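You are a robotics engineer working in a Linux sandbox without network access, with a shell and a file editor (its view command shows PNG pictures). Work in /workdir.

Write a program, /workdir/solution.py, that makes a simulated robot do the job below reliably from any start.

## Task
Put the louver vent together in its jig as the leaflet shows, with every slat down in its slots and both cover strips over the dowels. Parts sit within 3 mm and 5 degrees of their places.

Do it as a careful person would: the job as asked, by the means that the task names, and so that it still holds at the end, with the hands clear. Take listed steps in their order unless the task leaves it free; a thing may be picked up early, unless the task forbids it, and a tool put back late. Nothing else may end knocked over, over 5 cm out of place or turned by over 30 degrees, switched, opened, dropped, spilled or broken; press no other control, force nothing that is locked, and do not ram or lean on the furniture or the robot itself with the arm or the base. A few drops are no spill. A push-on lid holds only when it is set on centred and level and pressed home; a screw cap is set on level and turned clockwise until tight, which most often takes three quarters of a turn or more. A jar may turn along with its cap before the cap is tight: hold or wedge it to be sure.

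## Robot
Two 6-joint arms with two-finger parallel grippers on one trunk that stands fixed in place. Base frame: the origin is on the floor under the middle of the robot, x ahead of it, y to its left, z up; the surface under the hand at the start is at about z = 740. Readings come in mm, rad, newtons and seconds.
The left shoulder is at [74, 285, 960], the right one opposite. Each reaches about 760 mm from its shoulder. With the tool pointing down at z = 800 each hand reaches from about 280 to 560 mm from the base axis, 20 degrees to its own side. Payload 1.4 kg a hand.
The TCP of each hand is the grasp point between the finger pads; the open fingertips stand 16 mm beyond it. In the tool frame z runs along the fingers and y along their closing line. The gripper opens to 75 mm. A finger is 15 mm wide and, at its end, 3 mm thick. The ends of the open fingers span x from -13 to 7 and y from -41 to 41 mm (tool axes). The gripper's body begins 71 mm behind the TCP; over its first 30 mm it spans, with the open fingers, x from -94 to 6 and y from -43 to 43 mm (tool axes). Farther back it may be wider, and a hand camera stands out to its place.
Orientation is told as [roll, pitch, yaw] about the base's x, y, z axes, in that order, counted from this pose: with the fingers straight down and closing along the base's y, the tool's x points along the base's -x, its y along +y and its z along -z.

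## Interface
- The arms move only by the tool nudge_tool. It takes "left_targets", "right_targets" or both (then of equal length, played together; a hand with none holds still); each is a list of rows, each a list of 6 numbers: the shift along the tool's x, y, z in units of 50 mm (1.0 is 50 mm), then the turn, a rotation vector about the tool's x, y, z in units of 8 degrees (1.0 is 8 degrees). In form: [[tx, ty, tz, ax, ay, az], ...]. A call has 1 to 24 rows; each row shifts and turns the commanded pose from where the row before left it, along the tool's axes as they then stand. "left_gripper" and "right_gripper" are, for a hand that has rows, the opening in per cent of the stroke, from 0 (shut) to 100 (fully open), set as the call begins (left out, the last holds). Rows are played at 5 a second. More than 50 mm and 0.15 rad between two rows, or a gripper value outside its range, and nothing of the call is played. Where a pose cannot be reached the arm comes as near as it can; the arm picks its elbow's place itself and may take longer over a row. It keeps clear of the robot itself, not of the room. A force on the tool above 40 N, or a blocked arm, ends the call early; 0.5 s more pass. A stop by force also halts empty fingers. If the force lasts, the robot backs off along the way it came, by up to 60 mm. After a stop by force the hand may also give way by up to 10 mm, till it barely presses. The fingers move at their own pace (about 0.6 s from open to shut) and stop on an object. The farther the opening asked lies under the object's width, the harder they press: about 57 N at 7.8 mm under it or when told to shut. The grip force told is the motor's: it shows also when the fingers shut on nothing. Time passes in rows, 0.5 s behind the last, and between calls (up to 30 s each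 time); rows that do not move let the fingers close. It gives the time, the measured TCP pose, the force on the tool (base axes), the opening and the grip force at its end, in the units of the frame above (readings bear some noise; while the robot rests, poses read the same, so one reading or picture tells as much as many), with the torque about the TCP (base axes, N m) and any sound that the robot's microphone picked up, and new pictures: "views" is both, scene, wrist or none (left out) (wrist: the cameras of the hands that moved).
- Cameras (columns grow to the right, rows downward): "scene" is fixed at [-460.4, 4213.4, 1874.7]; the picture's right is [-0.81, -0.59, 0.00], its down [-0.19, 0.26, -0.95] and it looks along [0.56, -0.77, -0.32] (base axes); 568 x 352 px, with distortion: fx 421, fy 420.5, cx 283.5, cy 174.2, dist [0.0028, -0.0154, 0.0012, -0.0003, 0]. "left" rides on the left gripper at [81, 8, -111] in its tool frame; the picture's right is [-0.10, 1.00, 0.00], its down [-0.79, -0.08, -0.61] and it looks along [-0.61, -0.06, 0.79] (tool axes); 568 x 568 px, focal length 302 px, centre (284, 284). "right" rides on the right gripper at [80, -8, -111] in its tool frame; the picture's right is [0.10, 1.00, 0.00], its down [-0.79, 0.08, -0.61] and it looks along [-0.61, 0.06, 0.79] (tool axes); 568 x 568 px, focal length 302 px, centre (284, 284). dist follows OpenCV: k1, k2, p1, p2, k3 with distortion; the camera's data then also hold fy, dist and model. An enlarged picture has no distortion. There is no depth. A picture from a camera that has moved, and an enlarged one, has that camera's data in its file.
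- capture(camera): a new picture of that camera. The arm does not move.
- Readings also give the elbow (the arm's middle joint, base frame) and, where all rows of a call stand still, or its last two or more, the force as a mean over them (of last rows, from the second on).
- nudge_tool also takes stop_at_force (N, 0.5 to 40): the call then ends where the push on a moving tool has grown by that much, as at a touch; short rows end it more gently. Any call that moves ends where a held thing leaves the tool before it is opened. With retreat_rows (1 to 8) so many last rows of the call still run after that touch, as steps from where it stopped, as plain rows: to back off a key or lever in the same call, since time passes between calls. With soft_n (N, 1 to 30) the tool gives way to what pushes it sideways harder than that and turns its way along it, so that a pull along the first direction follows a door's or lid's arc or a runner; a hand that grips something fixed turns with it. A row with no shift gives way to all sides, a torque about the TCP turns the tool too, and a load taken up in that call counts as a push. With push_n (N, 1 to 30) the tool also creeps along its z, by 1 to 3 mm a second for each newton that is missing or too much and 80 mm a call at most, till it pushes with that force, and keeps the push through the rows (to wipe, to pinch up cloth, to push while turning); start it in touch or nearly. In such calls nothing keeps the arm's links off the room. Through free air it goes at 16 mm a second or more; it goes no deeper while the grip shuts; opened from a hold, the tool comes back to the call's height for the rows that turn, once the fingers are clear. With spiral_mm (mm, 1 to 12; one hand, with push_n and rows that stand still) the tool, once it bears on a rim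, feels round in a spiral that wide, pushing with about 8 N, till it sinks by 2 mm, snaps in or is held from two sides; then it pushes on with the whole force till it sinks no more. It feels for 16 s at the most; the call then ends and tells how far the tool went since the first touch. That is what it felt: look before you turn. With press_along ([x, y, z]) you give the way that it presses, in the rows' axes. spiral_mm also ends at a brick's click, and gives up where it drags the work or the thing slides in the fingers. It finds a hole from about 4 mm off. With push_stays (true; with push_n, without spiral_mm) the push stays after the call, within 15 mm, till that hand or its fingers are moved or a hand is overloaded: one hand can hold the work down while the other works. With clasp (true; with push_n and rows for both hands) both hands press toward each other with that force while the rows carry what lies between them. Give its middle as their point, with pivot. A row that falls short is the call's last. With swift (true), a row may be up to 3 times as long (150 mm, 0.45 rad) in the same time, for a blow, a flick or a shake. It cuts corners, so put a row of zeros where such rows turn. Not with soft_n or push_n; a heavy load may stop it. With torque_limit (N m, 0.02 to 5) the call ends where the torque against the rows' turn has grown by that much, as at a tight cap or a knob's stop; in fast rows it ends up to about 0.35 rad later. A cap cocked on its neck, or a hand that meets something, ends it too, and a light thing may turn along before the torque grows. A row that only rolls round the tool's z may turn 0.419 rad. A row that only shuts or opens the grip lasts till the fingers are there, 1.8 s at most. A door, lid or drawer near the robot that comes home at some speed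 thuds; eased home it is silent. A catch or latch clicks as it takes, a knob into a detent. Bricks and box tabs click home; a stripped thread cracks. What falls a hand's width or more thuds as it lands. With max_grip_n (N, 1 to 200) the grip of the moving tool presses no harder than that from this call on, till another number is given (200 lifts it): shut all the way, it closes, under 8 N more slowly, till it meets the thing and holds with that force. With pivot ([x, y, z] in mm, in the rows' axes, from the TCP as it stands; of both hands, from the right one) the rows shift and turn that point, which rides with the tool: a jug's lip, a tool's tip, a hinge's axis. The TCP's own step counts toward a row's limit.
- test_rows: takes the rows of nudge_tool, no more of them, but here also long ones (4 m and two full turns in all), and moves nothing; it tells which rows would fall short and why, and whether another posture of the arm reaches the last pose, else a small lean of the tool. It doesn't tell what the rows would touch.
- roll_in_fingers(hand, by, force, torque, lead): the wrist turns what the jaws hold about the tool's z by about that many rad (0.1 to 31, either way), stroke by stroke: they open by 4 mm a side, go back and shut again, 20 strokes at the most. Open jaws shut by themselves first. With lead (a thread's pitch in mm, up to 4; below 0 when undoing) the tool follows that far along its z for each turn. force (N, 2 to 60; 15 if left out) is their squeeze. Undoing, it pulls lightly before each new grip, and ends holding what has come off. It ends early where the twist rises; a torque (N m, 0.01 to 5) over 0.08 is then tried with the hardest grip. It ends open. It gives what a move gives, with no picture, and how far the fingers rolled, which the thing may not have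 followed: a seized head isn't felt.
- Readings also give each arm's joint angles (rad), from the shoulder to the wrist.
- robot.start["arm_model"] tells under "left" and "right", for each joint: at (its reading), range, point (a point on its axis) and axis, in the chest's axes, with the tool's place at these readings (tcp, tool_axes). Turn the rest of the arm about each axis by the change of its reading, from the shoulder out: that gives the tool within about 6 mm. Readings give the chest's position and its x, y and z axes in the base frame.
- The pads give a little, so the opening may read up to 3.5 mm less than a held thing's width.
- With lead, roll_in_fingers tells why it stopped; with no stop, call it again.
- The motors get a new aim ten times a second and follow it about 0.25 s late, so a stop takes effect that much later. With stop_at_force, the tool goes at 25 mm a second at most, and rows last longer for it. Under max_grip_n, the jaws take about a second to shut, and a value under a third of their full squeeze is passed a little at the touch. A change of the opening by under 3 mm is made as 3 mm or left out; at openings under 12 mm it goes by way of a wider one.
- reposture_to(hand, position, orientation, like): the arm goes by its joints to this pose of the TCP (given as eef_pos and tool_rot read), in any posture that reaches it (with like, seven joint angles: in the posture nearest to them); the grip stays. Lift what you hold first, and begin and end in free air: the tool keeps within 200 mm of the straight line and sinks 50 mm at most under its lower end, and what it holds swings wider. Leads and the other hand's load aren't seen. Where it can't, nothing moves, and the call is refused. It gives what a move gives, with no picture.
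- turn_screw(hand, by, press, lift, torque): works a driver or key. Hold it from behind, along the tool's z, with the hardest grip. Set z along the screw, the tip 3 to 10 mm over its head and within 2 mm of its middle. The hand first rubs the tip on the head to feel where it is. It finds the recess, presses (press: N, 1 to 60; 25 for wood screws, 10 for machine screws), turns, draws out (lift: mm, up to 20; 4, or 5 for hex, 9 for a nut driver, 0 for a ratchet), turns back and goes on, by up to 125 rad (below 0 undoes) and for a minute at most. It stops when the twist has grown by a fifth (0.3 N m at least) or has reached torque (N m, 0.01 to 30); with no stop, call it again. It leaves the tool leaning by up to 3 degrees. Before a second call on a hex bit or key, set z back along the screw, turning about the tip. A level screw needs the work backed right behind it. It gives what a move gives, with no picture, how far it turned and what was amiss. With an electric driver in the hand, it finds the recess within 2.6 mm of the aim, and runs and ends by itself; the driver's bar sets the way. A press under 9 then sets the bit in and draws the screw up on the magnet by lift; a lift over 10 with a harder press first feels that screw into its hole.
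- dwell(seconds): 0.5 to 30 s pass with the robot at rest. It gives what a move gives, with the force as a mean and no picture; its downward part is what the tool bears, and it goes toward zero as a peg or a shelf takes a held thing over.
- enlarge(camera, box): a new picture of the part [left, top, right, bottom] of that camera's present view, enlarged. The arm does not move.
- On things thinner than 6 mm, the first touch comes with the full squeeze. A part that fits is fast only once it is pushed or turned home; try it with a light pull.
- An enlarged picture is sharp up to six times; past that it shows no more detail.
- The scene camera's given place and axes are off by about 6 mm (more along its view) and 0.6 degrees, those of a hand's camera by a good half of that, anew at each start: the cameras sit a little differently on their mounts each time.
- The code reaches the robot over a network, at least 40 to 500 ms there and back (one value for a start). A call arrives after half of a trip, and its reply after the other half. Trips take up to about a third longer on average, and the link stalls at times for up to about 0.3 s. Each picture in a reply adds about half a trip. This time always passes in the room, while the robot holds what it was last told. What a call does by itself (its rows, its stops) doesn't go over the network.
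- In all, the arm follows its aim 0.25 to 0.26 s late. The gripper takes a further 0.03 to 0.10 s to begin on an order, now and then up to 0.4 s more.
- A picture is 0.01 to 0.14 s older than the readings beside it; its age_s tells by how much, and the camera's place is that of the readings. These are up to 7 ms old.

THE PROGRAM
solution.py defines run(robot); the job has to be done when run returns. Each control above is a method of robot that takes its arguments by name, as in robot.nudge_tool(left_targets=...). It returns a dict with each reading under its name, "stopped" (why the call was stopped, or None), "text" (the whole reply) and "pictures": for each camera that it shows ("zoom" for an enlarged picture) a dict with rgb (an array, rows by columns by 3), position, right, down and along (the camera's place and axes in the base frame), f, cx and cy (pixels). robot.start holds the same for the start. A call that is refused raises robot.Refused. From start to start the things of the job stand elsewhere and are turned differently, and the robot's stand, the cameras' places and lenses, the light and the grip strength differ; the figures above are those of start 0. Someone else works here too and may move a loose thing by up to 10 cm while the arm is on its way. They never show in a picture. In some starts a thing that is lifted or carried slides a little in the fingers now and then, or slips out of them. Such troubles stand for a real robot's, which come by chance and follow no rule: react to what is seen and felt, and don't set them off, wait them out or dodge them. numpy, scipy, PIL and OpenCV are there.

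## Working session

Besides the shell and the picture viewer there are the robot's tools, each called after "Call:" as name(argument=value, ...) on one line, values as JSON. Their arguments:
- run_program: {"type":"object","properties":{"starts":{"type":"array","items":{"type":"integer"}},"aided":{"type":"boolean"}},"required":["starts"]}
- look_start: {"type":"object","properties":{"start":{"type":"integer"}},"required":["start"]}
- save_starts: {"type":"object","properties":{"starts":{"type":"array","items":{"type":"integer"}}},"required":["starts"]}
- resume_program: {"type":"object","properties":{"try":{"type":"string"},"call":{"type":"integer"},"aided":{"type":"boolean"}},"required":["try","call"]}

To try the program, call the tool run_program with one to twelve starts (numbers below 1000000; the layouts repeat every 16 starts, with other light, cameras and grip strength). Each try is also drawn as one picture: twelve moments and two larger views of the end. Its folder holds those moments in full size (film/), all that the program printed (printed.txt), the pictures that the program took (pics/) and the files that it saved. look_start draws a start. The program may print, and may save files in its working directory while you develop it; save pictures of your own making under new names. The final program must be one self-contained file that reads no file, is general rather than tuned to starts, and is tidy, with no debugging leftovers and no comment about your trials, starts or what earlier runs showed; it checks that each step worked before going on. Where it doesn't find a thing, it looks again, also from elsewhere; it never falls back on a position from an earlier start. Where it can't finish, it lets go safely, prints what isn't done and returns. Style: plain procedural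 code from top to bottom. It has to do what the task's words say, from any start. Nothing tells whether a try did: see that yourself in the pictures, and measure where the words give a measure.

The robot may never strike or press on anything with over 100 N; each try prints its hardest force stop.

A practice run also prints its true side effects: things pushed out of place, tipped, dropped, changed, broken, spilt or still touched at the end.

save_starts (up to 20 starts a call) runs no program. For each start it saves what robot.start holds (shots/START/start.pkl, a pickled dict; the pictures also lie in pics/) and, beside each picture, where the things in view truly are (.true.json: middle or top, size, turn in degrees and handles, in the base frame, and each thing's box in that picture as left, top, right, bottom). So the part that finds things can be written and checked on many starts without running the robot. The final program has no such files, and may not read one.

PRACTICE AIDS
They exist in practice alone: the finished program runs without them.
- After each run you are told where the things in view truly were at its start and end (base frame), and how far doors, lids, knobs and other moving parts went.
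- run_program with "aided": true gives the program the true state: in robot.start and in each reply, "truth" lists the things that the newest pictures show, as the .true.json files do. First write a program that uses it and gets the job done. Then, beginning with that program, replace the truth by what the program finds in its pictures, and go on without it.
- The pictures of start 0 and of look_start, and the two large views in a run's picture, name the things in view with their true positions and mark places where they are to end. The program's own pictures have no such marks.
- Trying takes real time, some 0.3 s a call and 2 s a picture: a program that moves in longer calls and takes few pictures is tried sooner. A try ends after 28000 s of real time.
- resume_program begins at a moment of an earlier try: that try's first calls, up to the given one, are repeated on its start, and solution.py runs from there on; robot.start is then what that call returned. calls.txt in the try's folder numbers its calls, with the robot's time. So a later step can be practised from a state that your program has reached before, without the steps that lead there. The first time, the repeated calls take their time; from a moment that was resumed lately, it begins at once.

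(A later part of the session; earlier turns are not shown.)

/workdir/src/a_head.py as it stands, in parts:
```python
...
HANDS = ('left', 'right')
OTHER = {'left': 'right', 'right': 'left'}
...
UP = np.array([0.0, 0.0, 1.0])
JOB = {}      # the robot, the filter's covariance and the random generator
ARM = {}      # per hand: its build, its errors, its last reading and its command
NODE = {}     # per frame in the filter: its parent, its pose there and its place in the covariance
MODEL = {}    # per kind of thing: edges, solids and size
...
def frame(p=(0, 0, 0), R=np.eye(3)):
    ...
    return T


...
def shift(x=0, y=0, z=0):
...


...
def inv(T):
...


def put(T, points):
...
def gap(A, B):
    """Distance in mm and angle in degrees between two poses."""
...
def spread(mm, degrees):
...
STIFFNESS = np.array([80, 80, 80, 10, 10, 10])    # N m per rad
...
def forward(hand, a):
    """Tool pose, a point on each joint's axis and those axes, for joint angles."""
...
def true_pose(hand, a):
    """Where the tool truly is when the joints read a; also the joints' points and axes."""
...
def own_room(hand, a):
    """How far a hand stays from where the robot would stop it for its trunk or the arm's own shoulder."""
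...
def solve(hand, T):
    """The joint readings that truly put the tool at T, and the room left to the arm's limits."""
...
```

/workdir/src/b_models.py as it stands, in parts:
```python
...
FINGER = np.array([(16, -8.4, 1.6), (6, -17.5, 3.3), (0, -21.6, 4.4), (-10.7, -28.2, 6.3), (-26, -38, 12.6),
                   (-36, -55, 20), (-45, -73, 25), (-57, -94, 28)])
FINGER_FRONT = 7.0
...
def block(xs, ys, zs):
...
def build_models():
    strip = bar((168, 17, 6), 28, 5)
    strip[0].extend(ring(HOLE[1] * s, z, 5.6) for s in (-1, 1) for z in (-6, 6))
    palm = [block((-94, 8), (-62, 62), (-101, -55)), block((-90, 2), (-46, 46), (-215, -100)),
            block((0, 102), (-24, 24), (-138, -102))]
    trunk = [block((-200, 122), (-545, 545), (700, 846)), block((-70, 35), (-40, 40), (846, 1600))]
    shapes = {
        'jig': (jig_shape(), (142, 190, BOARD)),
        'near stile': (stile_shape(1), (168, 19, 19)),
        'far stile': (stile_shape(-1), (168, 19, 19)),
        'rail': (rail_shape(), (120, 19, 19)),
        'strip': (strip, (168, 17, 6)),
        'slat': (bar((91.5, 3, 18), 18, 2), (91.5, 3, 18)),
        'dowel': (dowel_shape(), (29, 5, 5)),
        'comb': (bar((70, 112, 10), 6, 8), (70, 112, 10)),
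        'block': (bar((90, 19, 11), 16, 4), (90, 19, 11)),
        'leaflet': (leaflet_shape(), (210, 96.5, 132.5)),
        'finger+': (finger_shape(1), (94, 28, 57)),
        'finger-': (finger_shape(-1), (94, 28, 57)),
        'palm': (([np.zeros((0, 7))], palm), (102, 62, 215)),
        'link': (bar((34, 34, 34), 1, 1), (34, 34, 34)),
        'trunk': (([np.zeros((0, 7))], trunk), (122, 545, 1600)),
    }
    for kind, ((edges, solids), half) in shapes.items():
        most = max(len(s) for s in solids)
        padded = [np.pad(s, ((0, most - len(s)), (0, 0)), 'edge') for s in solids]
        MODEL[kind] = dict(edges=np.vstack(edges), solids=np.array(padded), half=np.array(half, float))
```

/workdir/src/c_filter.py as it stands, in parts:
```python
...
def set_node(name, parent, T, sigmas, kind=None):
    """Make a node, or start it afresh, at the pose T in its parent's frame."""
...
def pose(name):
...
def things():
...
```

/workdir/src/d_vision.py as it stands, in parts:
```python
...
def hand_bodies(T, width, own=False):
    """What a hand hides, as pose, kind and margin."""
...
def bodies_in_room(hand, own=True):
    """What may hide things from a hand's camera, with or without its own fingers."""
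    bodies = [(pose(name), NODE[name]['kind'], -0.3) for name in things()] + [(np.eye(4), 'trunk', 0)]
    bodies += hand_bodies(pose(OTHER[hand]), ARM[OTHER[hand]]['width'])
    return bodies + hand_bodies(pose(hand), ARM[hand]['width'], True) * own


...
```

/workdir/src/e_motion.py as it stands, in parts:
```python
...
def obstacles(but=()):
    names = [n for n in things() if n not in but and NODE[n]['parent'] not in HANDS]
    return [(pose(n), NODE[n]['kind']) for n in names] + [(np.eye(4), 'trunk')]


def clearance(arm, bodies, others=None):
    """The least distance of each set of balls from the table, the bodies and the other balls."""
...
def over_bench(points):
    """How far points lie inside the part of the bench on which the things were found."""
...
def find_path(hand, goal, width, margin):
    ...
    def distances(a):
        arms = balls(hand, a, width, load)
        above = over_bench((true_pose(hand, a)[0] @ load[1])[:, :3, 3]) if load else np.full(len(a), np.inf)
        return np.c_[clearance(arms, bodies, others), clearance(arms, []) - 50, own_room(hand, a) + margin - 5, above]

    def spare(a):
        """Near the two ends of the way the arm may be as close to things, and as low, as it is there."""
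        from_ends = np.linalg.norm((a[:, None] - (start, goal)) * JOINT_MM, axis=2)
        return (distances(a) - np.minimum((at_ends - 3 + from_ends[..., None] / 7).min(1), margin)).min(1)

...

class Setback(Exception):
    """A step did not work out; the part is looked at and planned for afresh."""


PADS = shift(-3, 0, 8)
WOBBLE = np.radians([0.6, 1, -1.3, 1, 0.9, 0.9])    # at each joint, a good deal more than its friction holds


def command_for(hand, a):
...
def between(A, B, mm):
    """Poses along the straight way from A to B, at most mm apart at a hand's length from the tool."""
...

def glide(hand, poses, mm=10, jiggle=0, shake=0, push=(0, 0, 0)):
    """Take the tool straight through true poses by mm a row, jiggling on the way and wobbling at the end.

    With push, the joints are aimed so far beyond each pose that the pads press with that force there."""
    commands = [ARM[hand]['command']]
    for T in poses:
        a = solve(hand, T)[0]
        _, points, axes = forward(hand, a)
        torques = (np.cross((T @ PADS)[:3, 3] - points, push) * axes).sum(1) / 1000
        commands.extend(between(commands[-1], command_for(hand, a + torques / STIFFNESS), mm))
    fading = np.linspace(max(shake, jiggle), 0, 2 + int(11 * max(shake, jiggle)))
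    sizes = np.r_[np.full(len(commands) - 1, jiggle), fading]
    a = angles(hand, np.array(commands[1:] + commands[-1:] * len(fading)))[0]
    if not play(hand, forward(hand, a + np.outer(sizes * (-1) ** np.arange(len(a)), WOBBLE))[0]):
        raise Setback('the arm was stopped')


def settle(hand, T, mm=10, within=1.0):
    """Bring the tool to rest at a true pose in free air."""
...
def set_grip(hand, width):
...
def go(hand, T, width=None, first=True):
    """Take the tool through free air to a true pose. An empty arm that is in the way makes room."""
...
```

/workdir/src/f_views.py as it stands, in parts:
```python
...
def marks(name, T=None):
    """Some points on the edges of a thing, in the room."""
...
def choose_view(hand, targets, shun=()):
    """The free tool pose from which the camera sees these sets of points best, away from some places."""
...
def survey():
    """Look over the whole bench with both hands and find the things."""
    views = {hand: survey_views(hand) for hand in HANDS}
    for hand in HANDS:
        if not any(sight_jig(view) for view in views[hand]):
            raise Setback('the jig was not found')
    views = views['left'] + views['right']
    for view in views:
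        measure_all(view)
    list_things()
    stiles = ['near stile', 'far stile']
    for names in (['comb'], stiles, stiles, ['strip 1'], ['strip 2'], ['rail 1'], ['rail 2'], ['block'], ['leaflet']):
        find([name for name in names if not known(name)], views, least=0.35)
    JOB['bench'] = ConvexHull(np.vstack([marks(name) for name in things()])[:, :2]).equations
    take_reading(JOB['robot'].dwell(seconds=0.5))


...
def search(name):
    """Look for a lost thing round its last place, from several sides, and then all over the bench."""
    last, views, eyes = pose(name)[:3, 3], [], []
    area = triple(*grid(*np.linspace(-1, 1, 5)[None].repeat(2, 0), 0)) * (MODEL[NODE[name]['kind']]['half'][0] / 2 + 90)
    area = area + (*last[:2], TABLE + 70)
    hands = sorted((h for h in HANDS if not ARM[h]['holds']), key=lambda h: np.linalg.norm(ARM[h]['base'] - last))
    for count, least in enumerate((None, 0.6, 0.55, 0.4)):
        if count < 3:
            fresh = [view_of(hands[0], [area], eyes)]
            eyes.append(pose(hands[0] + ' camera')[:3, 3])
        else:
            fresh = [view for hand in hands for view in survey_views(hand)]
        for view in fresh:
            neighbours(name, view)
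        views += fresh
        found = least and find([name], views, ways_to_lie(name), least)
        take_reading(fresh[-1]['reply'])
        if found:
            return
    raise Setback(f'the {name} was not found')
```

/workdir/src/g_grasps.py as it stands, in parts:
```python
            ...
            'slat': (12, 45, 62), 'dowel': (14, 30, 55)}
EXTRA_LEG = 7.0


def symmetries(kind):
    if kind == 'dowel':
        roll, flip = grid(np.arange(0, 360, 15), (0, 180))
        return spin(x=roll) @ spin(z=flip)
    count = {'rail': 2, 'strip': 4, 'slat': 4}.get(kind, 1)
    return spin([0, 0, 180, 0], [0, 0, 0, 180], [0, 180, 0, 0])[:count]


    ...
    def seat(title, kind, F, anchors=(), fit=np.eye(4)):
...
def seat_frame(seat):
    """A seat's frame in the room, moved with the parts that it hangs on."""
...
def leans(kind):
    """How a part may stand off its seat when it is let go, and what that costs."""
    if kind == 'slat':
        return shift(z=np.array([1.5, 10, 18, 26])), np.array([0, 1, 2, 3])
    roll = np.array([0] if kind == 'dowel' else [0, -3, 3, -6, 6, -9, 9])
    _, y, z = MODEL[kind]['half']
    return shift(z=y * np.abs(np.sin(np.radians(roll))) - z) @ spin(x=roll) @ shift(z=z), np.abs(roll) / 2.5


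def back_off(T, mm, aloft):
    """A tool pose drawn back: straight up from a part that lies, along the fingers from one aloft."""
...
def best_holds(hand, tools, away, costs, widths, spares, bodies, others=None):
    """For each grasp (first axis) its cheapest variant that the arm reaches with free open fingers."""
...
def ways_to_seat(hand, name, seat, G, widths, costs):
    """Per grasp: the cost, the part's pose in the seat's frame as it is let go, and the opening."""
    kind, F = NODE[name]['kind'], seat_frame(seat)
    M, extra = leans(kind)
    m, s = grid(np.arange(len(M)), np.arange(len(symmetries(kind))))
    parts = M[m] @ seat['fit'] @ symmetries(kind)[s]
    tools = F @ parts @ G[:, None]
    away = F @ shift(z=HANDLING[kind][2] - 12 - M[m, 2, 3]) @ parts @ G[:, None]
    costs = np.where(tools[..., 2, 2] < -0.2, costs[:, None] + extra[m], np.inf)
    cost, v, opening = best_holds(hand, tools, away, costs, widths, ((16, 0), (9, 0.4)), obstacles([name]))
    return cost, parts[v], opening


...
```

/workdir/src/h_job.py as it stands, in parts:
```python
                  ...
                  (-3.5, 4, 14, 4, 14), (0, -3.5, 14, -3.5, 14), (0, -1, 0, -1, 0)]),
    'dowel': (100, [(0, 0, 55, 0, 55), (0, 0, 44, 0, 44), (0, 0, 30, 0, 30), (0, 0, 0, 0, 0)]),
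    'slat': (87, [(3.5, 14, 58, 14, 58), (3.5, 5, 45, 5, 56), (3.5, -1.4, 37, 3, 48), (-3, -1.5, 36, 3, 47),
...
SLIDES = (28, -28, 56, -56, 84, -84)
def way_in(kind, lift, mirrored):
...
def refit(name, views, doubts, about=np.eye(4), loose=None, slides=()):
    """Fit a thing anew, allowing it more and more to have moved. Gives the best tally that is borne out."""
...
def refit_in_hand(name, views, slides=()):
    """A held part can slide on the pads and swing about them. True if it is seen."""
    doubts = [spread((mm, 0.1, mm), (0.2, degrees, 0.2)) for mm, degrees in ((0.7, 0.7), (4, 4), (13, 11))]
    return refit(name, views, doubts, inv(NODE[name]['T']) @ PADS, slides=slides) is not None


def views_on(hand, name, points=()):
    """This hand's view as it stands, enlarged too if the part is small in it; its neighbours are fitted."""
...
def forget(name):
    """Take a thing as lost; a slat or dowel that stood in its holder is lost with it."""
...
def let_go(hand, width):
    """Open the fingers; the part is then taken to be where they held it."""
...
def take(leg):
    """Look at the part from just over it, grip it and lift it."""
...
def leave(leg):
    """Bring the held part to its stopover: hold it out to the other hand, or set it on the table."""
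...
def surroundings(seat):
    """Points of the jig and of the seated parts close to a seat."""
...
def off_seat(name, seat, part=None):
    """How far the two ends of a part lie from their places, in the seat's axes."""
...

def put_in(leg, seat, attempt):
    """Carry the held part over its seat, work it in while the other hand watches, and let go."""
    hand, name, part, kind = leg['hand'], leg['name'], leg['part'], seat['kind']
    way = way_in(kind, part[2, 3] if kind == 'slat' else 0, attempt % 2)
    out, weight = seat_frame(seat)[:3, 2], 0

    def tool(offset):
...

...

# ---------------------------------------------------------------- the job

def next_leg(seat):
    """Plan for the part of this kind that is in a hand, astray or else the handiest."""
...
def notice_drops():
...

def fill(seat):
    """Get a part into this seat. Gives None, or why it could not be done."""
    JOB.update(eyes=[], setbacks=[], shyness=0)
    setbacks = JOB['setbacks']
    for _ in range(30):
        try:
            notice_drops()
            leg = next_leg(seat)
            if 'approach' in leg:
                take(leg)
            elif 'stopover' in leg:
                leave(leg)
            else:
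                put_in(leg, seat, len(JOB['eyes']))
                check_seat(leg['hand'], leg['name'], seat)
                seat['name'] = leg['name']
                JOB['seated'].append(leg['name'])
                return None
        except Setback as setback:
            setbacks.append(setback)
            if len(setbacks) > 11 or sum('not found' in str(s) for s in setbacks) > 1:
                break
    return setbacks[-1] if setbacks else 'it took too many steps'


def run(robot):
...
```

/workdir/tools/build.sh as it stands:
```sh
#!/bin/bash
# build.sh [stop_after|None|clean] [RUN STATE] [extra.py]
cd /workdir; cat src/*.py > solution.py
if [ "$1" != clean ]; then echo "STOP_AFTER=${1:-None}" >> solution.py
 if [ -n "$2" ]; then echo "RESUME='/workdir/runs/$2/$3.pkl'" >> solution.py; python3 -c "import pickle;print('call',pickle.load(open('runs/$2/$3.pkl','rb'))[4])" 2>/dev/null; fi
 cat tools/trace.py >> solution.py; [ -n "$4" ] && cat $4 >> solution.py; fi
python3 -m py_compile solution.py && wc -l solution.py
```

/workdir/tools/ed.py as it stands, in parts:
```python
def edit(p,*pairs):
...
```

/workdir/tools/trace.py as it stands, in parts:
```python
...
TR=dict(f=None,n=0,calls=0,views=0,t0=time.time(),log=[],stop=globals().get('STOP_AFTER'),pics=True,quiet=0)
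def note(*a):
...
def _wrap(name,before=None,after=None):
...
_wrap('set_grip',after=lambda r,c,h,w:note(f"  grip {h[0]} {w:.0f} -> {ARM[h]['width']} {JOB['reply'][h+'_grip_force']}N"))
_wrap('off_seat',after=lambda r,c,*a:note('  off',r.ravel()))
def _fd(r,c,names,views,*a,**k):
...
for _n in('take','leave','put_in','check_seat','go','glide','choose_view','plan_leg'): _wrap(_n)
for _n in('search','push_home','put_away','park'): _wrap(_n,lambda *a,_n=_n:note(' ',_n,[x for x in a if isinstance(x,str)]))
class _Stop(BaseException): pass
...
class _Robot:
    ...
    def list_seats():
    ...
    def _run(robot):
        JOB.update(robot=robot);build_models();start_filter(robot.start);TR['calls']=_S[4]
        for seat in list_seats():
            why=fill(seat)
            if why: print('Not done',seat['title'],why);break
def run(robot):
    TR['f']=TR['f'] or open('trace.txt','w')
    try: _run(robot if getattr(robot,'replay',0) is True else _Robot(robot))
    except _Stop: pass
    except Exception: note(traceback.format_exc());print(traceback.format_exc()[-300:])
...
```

View /workdir/view/a.jpg

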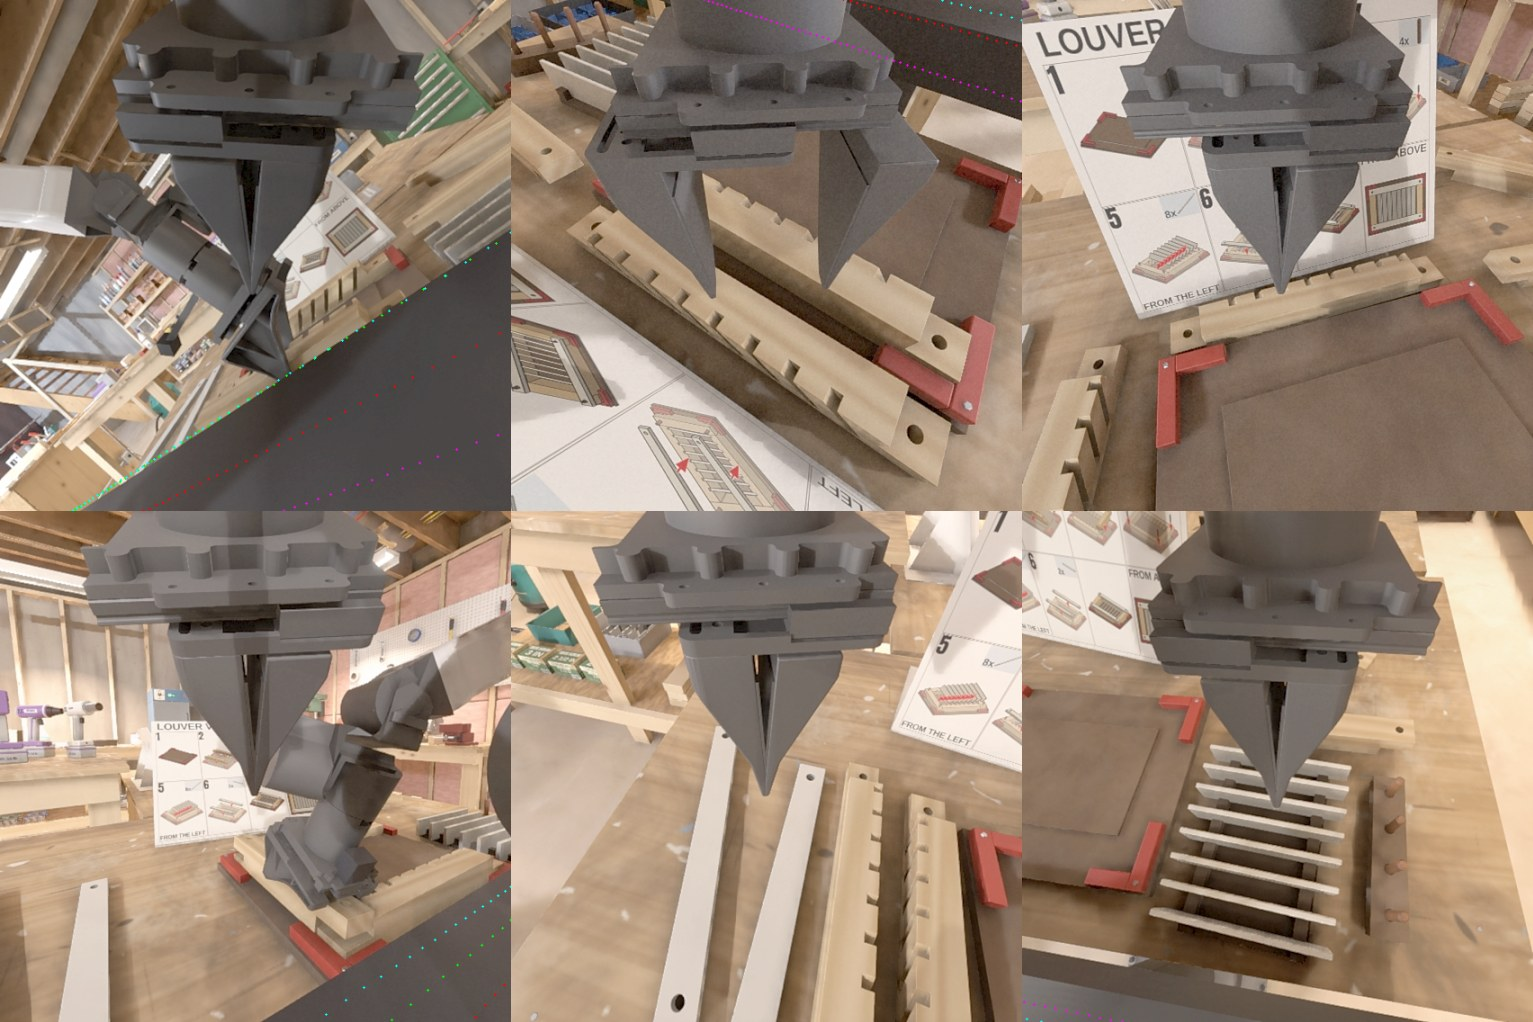

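```bash
cd /workdir; cat tools/ed.py; python3 - <<'E'
exec(open('/workdir/tools/ed.py').read())
edit('src/b_models.py',
("    trunk = [block((-200, 122), (-545, 545), (700, 846)), block((-70, 35), (-40, 40), (846, 1600))]\n",""),
("        'trunk': (([np.zeros((0, 7))], trunk), (122, 545, 1600)),\n",
 "        'beam': (([np.zeros((0, 7))], [block((-200, 160), (-545, 545), (770, 859))]), (200, 545, 859)),\n"
 "        'mast': (([np.zeros((0, 7))], [block((-70, 35), (-40, 40), (859, 1600))]), (70, 40, 1600)),\n"))
edit('src/d_vision.py',
("for name in things()] + [(np.eye(4), 'trunk', 0)]\n    bodies += hand_bodies(","for name in things()]\n    bodies += [(np.eye(4), 'beam', 3), (np.eye(4), 'mast', 0)] + hand_bodies("))
edit('src/e_motion.py',
("+ [(np.eye(4), 'trunk')]","+ [(np.eye(4), 'mast')]"),
(("        above = over_bench(","    def spare(a):"),
"""        apart = [clearance(arms, bodies, others), clearance(arms, []) - 50, own_room(hand, a) + margin - 5]
        if load:
            apart += [over_bench((true_pose(hand, a)[0] @ load[1])[:, :3, 3]),
                      clearance(arms[:, arms[0, :, 3] == 0], [(np.eye(4), 'beam')])]
        return np.array(apart).T

"""),
(("def glide(hand","    fading = "),
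'''def aims(hand, T, push):
    """Joint aims so far beyond the true pose T that the pads press there with this force, and the
    strain of it: from 1 on the robot would call the arm blocked or keep it from its own body."""
    a = solve(hand, T)[0]
    there, points, axes = forward(hand, a)
    beyond = (np.cross((T @ PADS)[..., None, :3, 3] - points, push) * axes).sum(-1) / 1000 / STIFFNESS
    far = np.linalg.norm((forward(hand, a + beyond)[0] - there)[..., :3, 3], axis=-1)
    near = np.minimum(own_room(hand, a), 0) - own_room(hand, a + beyond)
    return a + beyond, np.max([far / 215, np.abs(beyond).max(-1) / 0.36, 1 + near / 30], 0)


def glide(hand, poses, mm=10, jiggle=0, shake=0, push=(0, 0, 0)):
    """Take the tool straight through true poses by mm a row, jiggling on the way and wobbling at the end.

    With push, the pads press with that force on the way, or with as much of it as the arm can give."""
    commands = [ARM[hand]['command']]
    for T in poses:
        options = (aims(hand, T, np.multiply(push, share)) for share in np.linspace(1, 0, 21))
        a = next(a for a, strain in options if strain <= 1)
        commands.extend(between(commands[-1], command_for(hand, a), mm))
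'''),
("""class Setback(Exception):
    \"\"\"A step did not work out; the part is looked at and planned for afresh.\"\"\"
""","""class Setback(Exception):
    \"\"\"A step did not work out; the part is looked at and planned for afresh.\"\"\"


class DeadEnd(Exception):
    \"\"\"The job cannot go on.\"\"\"
"""))
edit('src/f_views.py',("    raise Setback(f'the {name} was not found')","    raise DeadEnd(f'the {name} was not found')"))
edit('src/g_grasps.py',
("    roll = np.array([0] if kind == 'dowel' else [0, -3, 3, -6, 6, -9, 9])\n",
 "    roll = np.array({'dowel': [0], 'rail': [0, -3, -6], 'strip': [0, -3, 3]}.get(kind, [0, -3, 3, -6, 6, -9, 9]))\n"),
("    cost, v, opening = best_holds(hand, tools, away, costs, widths, ((16, 0)",
 "    if kind == 'dowel':\n        costs = costs + (aims(hand, tools, -DOWEL_PUSHES[-1] * UP)[1] / 0.62) ** 4\n"
 "    cost, v, opening = best_holds(hand, tools, away, costs, widths, ((16, 0)"),
("EXTRA_LEG = 7.0\n","EXTRA_LEG = 7.0\nDOWEL_PUSHES = (4, 9, 14, 18, 22, 25, 28, 31, 34, 34)    # N, one after the other till it is home\n"))
edit('src/h_job.py',
("(0, 0, 55, 0, 55), (0, 0, 44, 0, 44), (0, 0, 30, 0, 30), (0, 0, 0, 0, 0)","(0, 0, 55, 0, 55), (0, 0, 42, 0, 42), (0, 0, 35, 0, 35)"),
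("    return refit(name, views, doubts, inv(NODE[name]['T']) @ PADS, slides=slides) is not None",
 "    doubts = doubts[:2] if NODE[name]['kind'] == 'dowel' and len(views) < 2 else doubts\n"
 "    return refit(name, views, doubts, inv(NODE[name]['T']) @ PADS, slides=slides) is not None"),
(("def put_in(leg","# ---------------------------------------------------------------- the job"),
'''def height(leg, seat):
    """How far a part stands over the place at which it is to be let go."""
    return off_seat(leg['name'], seat, leg['part'])[:, 2].mean()


def tool_at(leg, seat, offset):
    """The tool's pose that holds the part so far off the place at which it is to be let go."""
    return seat_frame(seat) @ offset @ leg['part'] @ inv(NODE[leg['name']]['T'])


def work_in(leg, seat, way):
    """Take a loose-fitting part along its way in, pushing while it hangs back. True if it went in."""
    hand, name, out = leg['hand'], leg['name'], seat_frame(seat)[:3, 2]

    def work_to(offsets, forces):
        glide(hand, tool_at(leg, seat, offsets), 1.5, 0.5, push=-out * forces[0])
        for newtons in (*forces[1:], None):
            behind = height(leg, seat) - offsets[-1][2, 3]
            if behind < 1.5 or not newtons:
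                return behind
            glide(hand, [tool_at(leg, seat, shift(z=behind - 2) @ offsets[-1])], 2.5, 0.7, 1.3, -out * newtons)

    if work_to(way[2:-1], [0, 2.5]) > 3.5:
        return False
    weight = 2 * (seat['kind'] != 'slat')
    behind = work_to(way[-1:], weight + np.array([0, 3, 6, 10]))
    glide(hand, [tool_at(leg, seat, shift(z=behind))], 3, 0.5, push=-out * weight)
    refit_in_hand(name, views_on(OTHER[hand], name, [surroundings(seat)]))
    return off_seat(name, seat, leg['part'])[:, 2].max() < (8 if seat['kind'] in ('slat', 'strip') else 4)


def drive_home(leg, seat):
    """Press a held dowel into its tight hole, harder each time. False if it stands beside the hole."""
    hand, high = leg['hand'], height(leg, seat)
    for count, newtons in enumerate(DOWEL_PUSHES):
        try:
            glide(hand, [tool_at(leg, seat, shift(z=high - 1))], 8, 0.3, 0.6, -UP * newtons)
        except Setback:
            return True
        glide(hand, [tool_at(leg, seat, shift(z=height(leg, seat) + 0.3 * newtons))], 10, 0.3, 0.6, -UP)
        high = height(leg, seat)
        if high < 0.8 or count == 1 and high > 35.5:
            break
    return high < 35.5


def release(leg, seat):
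    hand, out = leg['hand'], seat_frame(seat)[:3, 2]
    let_go(hand, leg['release'])
    glide(hand, [frame(out * 25) @ pose(hand), frame(out * 35 + UP * 30) @ pose(hand)], 6)


def watch(hand, name, seat):
    """Take a hand's camera to a new place from which it sees the part and its seat."""
    post = choose_view(hand, [marks(name), surroundings(seat)], JOB['eyes'])
    JOB['eyes'].append((post @ NODE[hand + ' camera']['T'])[:3, 3])
    go(hand, post, 0)


def put_in(leg, seat):
    """Carry the held part over its seat, work it in while the other hand watches, and let go."""
    hand, name, kind = leg['hand'], leg['name'], seat['kind']
    way = way_in(kind, leg['part'][2, 3] if kind == 'slat' else 0, ARM[hand]['misses'] % 2)
    ARM[hand]['misses'] += 1
    go(hand, tool_at(leg, seat, way[0]))
    settle(hand, tool_at(leg, seat, way[0]), within=3)
    watch(OTHER[hand], name, seat)
    around = [surroundings(seat)]
    if not refit_in_hand(name, views_on(hand, name, around) + views_on(OTHER[hand], name, around), SLIDES):
        raise Setback(f'the {name} was not seen in the hand')
    if gap(pose(hand), tool_at(leg, seat, way[0]))[0] > 12:
        raise Setback(f'the {name} had slid in the fingers')
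    settle(hand, tool_at(leg, seat, way[1]), 5)
    if kind == 'dowel':
        glide(hand, tool_at(leg, seat, way[2:]), 1.5, 0.5)
    if not (drive_home(leg, seat) if kind == 'dowel' else work_in(leg, seat, way)):
        glide(hand, tool_at(leg, seat, way[1::-1]), 3, jiggle=0.6)
        raise Setback(f'the {name} did not go in')
    release(leg, seat)


def drive_again(leg, seat):
    """Grip a dowel that stands too high in its hole afresh, and press it on."""
    hand, name = leg['hand'], leg['name']
    T = seat_frame(seat) @ shift(z=height(leg, seat)) @ leg['part'] @ leg['grasp']
    go(hand, back_off(T, 50, False), leg['release'])
    settle(hand, back_off(T, 22, False))
    glide(hand, [T], 3, jiggle=0.5)
    set_grip(hand, 0)
    set_node(name, hand, inv(pose(hand)) @ pose(name), spread(0.5, 0.5))
    ARM[hand]['holds'] = name
    drive_home(leg, seat)
    release(leg, seat)


def push_home(leg, seat, newtons):
    """Press a part that stands too high down into its seat with the shut fingertips."""
    hand, F, half = leg['hand'], seat_frame(seat), MODEL[seat['kind']]['half']
    high = off_seat(leg['name'], seat)[:, 2]
    along = np.clip((high[1] - high[0]) / 10, -0.6, 0.6) * half[0]
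    R = (F @ leg['part'] @ leg['grasp'])[:3, :3]
    tip = (np.interp(R[:, 0] @ F[:3, 2], (-0.1, 0.1), (FINGER_FRONT, FINGER[0, 1])), 0, 16)
    over, down = (frame(put(F, [(along, 0, half[2] + z)])[0] - R @ tip, R) for z in (high.max() + 10, -2))
    go(hand, back_off(over, 30, False), 0)
    settle(hand, over, 6)
    glide(hand, [down], 1.5, jiggle=0.5)
    glide(hand, [pose(hand)], 2.5, 0.5, 1, -F[:3, 2] * newtons)
    glide(hand, [over, back_off(over, 40, False)], 6)


def see_in_seat(hand, name, seat):
    """Find a part that was let go in or over its seat, if need be from other places."""
    F, tilt = seat_frame(seat), np.degrees(1 / MODEL[seat['kind']]['half'][0])
    doubts = [spread((mm, mm, z), (2 * mm, tilt * z / 2, tilt * mm)) for mm, z in ((0.7, 0.7), (1.5, 8), (3, 22))]
    for mover in (None, OTHER[hand], hand):
        if mover:
            watch(mover, name, seat)
        views = views_on(OTHER[hand], name, [surroundings(seat)]) + views_on(hand, name)
        set_node(name, 'jig', inv(pose('jig')) @ F @ seat['fit'], spread(0.5, 0.2))
        if refit(name, views, doubts, inv(seat['fit'])) is not None:
            return
    forget(name)
    raise Setback(f'the {name} was not seen in its seat')


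def check_seat(leg, seat):
    """Look whether a part that was let go sits in its seat, and press it home if it stands proud."""
    name = leg['name']
    for newtons in (3, 7, 12, None):
        see_in_seat(leg['hand'], name, seat)
        off = off_seat(name, seat)
        if np.abs(off[:, :2]).max() < 4 and off[:, 2].max() < 2:
            return
        if np.abs(off[:, :2]).max() > 4 and seat['kind'] != 'dowel' or not newtons:
            break
        drive_again(leg, seat) if seat['kind'] == 'dowel' else push_home(leg, seat, newtons)
    raise (DeadEnd if seat['kind'] == 'dowel' else Setback)(f'the {name} does not sit in its seat')


'''),
(("def fill(seat):","def run(robot):"),
'''def fill(seat):
    """Get a part into this seat."""
    JOB.update(eyes=[], setbacks=[], shyness=0)
    for _ in range(40):
        try:
            notice_drops()
            leg = next_leg(seat)
            if 'approach' in leg:
                take(leg)
            elif 'stopover' in leg:
                leave(leg)
            else:
                put_in(leg, seat)
                check_seat(leg, seat)
                seat['name'] = leg['name']
                JOB['seated'].append(leg['name'])
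                return
        except Setback as setback:
            JOB['setbacks'].append(setback)
            if len(JOB['setbacks']) > 11:
                raise DeadEnd(setback)
    raise DeadEnd('it took too many steps')


'''),
(("    for seat in list_seats():","    for hand in HANDS:\n        try:"),
'''    for seat in list_seats():
        try:
            fill(seat)
        except DeadEnd as why:
            print(f'Not done: the {seat["title"]} and what follows it; {why}.')
            break
'''))
edit('tools/trace.py',("            why=fill(seat)\n            if why: print('Not done',seat['title'],why);break\n",
"            try: fill(seat)\n            except DeadEnd as why: print('Not done',seat['title'],why);break\n"),
("for _n in('search','push_home',","for _n in('search','push_home','drive_again',"),
("_wrap('off_seat',after=lambda r,c,*a:note('  off',r.ravel()))","""def _os(r,c,*a):
    if TR.get('last')!=r.round(2).tolist(): note('  off',r.ravel(),'F',JOB['reply'][NODE[a[0]]['parent']+'_wrist_force'] if NODE[a[0]]['parent'] in HANDS else '')
    TR['last']=r.round(2).tolist()
_wrap('off_seat',after=_os)"""))
E
cat tools/plans.py; tools/build.sh
```

```text
def edit(p,*pairs):
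    p='/workdir/'+p;s=open(p).read()
    for a,b in pairs:
        if isinstance(a,tuple):
            i=s.index(a[0]);j=s.index(a[1],i) if a[1] else len(s);s=s[:i]+b+s[j:]
        else:
            assert s.count(a)==1,(p,a,s.count(a));s=s.replace(a,b)
    open(p,'w').write(s)
exec(open('/workdir/tools/dev.py').read());exec(open('/workdir/tools/replay.py').read())
def tell(leg):
    G=leg['grasp'];k=NODE[leg['name']]['kind'];z=G[:3,2]
    p=np.degrees(np.arctan2(-G[0,0] ,-G[0,2])) if k=='dowel' else np.degrees(np.arcsin(G[0,2]))
    o=f"{leg['hand'][0].upper()}{leg['cost']:.0f}"
    if k!='dowel': o+=f"({put(G,[(0,0,16)])[0,0]:.0f},{p:.0f})"
    if 'approach' in leg and k not in('dowel',):
        e=min(gap(leg['approach'],S@G)[1] for S in symmetries(k))
        if e>1:o+=f'~{e:.0f}'
    if 'stopover' not in leg and k not in('dowel',):
        e=leg['part'][2,3]
        if e>1.6 or (k!='slat' and e>.1):o+=f'^{e:.0f}'
    return o+('' if 'stopover' not in leg else 'air' if leg['aloft'] else 'tab')
for s in sys.argv[1:]:
    _,seats=load_state(s,'state00');done=[];out=[];t=time.time()
    for seat in seats:
        legs=[];spare=[n for n in things() if NODE[n]['kind']==seat['kind'] and n not in done]
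        for n in sorted({spare[0],spare[-1]}):
            try: legs.append(plan_leg(n,seat))
            except Setback: pass
        if not legs: out.append('NONE');n=spare[0]
        else: leg=min(legs,key=lambda l:l['cost']);n=leg['name'];out.append(tell(leg))
        done.append(n);seat['name']=n;set_node(n,'jig',seat['frame']@seat['fit'],np.zeros(6))
    print(s,pose('jig')[:2,3].round(),' '.join(out),round(time.time()-t))
2147 solution.py
```

```bash
cd /workdir; ls runs/*/state00.pkl | tr '\n' ' '; (python3 tools/plans.py 016_start14 016_start8 & python3 tools/plans.py 016_start1 016_start3; wait)
```

```text
runs/009_start14/state00.pkl runs/011_start1/state00.pkl runs/011_start14/state00.pkl runs/011_start3/state00.pkl runs/011_start8/state00.pkl runs/016_start1/state00.pkl runs/016_start14/state00.pkl runs/016_start3/state00.pkl runs/016_start8/state00.pkl 016_start1 [367.  58.] L0(-1,12) L0(-1,0) R4(-16,45) R0(-1,0) R12air R6 R1 R0 R0(-1,0) R0(-1,0) R0(-1,0) R0(-1,0) R0(-1,0) R0(-12,0) R1(-12,0) R8(11,0)~4^26 L1(-23,12) L1(-23,12) 8
016_start3 [518.  61.] L7(-23,45)^3 L0(-1,12) R14(-62,35)air R3(-47,45) R17air R12air R11 R0 R0(-1,24) R0(-12,12) R0(-1,12) R0(-1,12) R0(-1,12) R0(-12,0) R0(-1,12) R6(-1,0)^26 NONE L1(-23,12) 9
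016_start14 [355.  69.] L0(-1,0) L0(-1,0) R14(-62,45)air R0(-1,0) R12air R6 R1 R0 R0(-1,0) R0(-1,0) R0(-1,0) R0(-1,0) R0(-1,0) R0(-12,0) R1(-12,0) R8(11,12)~8^26 L1(-23,12) L1(22,12) 10
016_start8 [355.  78.] L0(-1,0) L0(-1,12) L11(-16,45)~33 R2(-0,45) R10air R6 R1 R0 R0(-1,0) R0(-1,0) R0(-1,0) R0(-1,0) R0(-1,0) R0(-12,0) R1(-1,12) R8(-1,12)~8^26 L1(-1,12) L1(-1,12) 11
```

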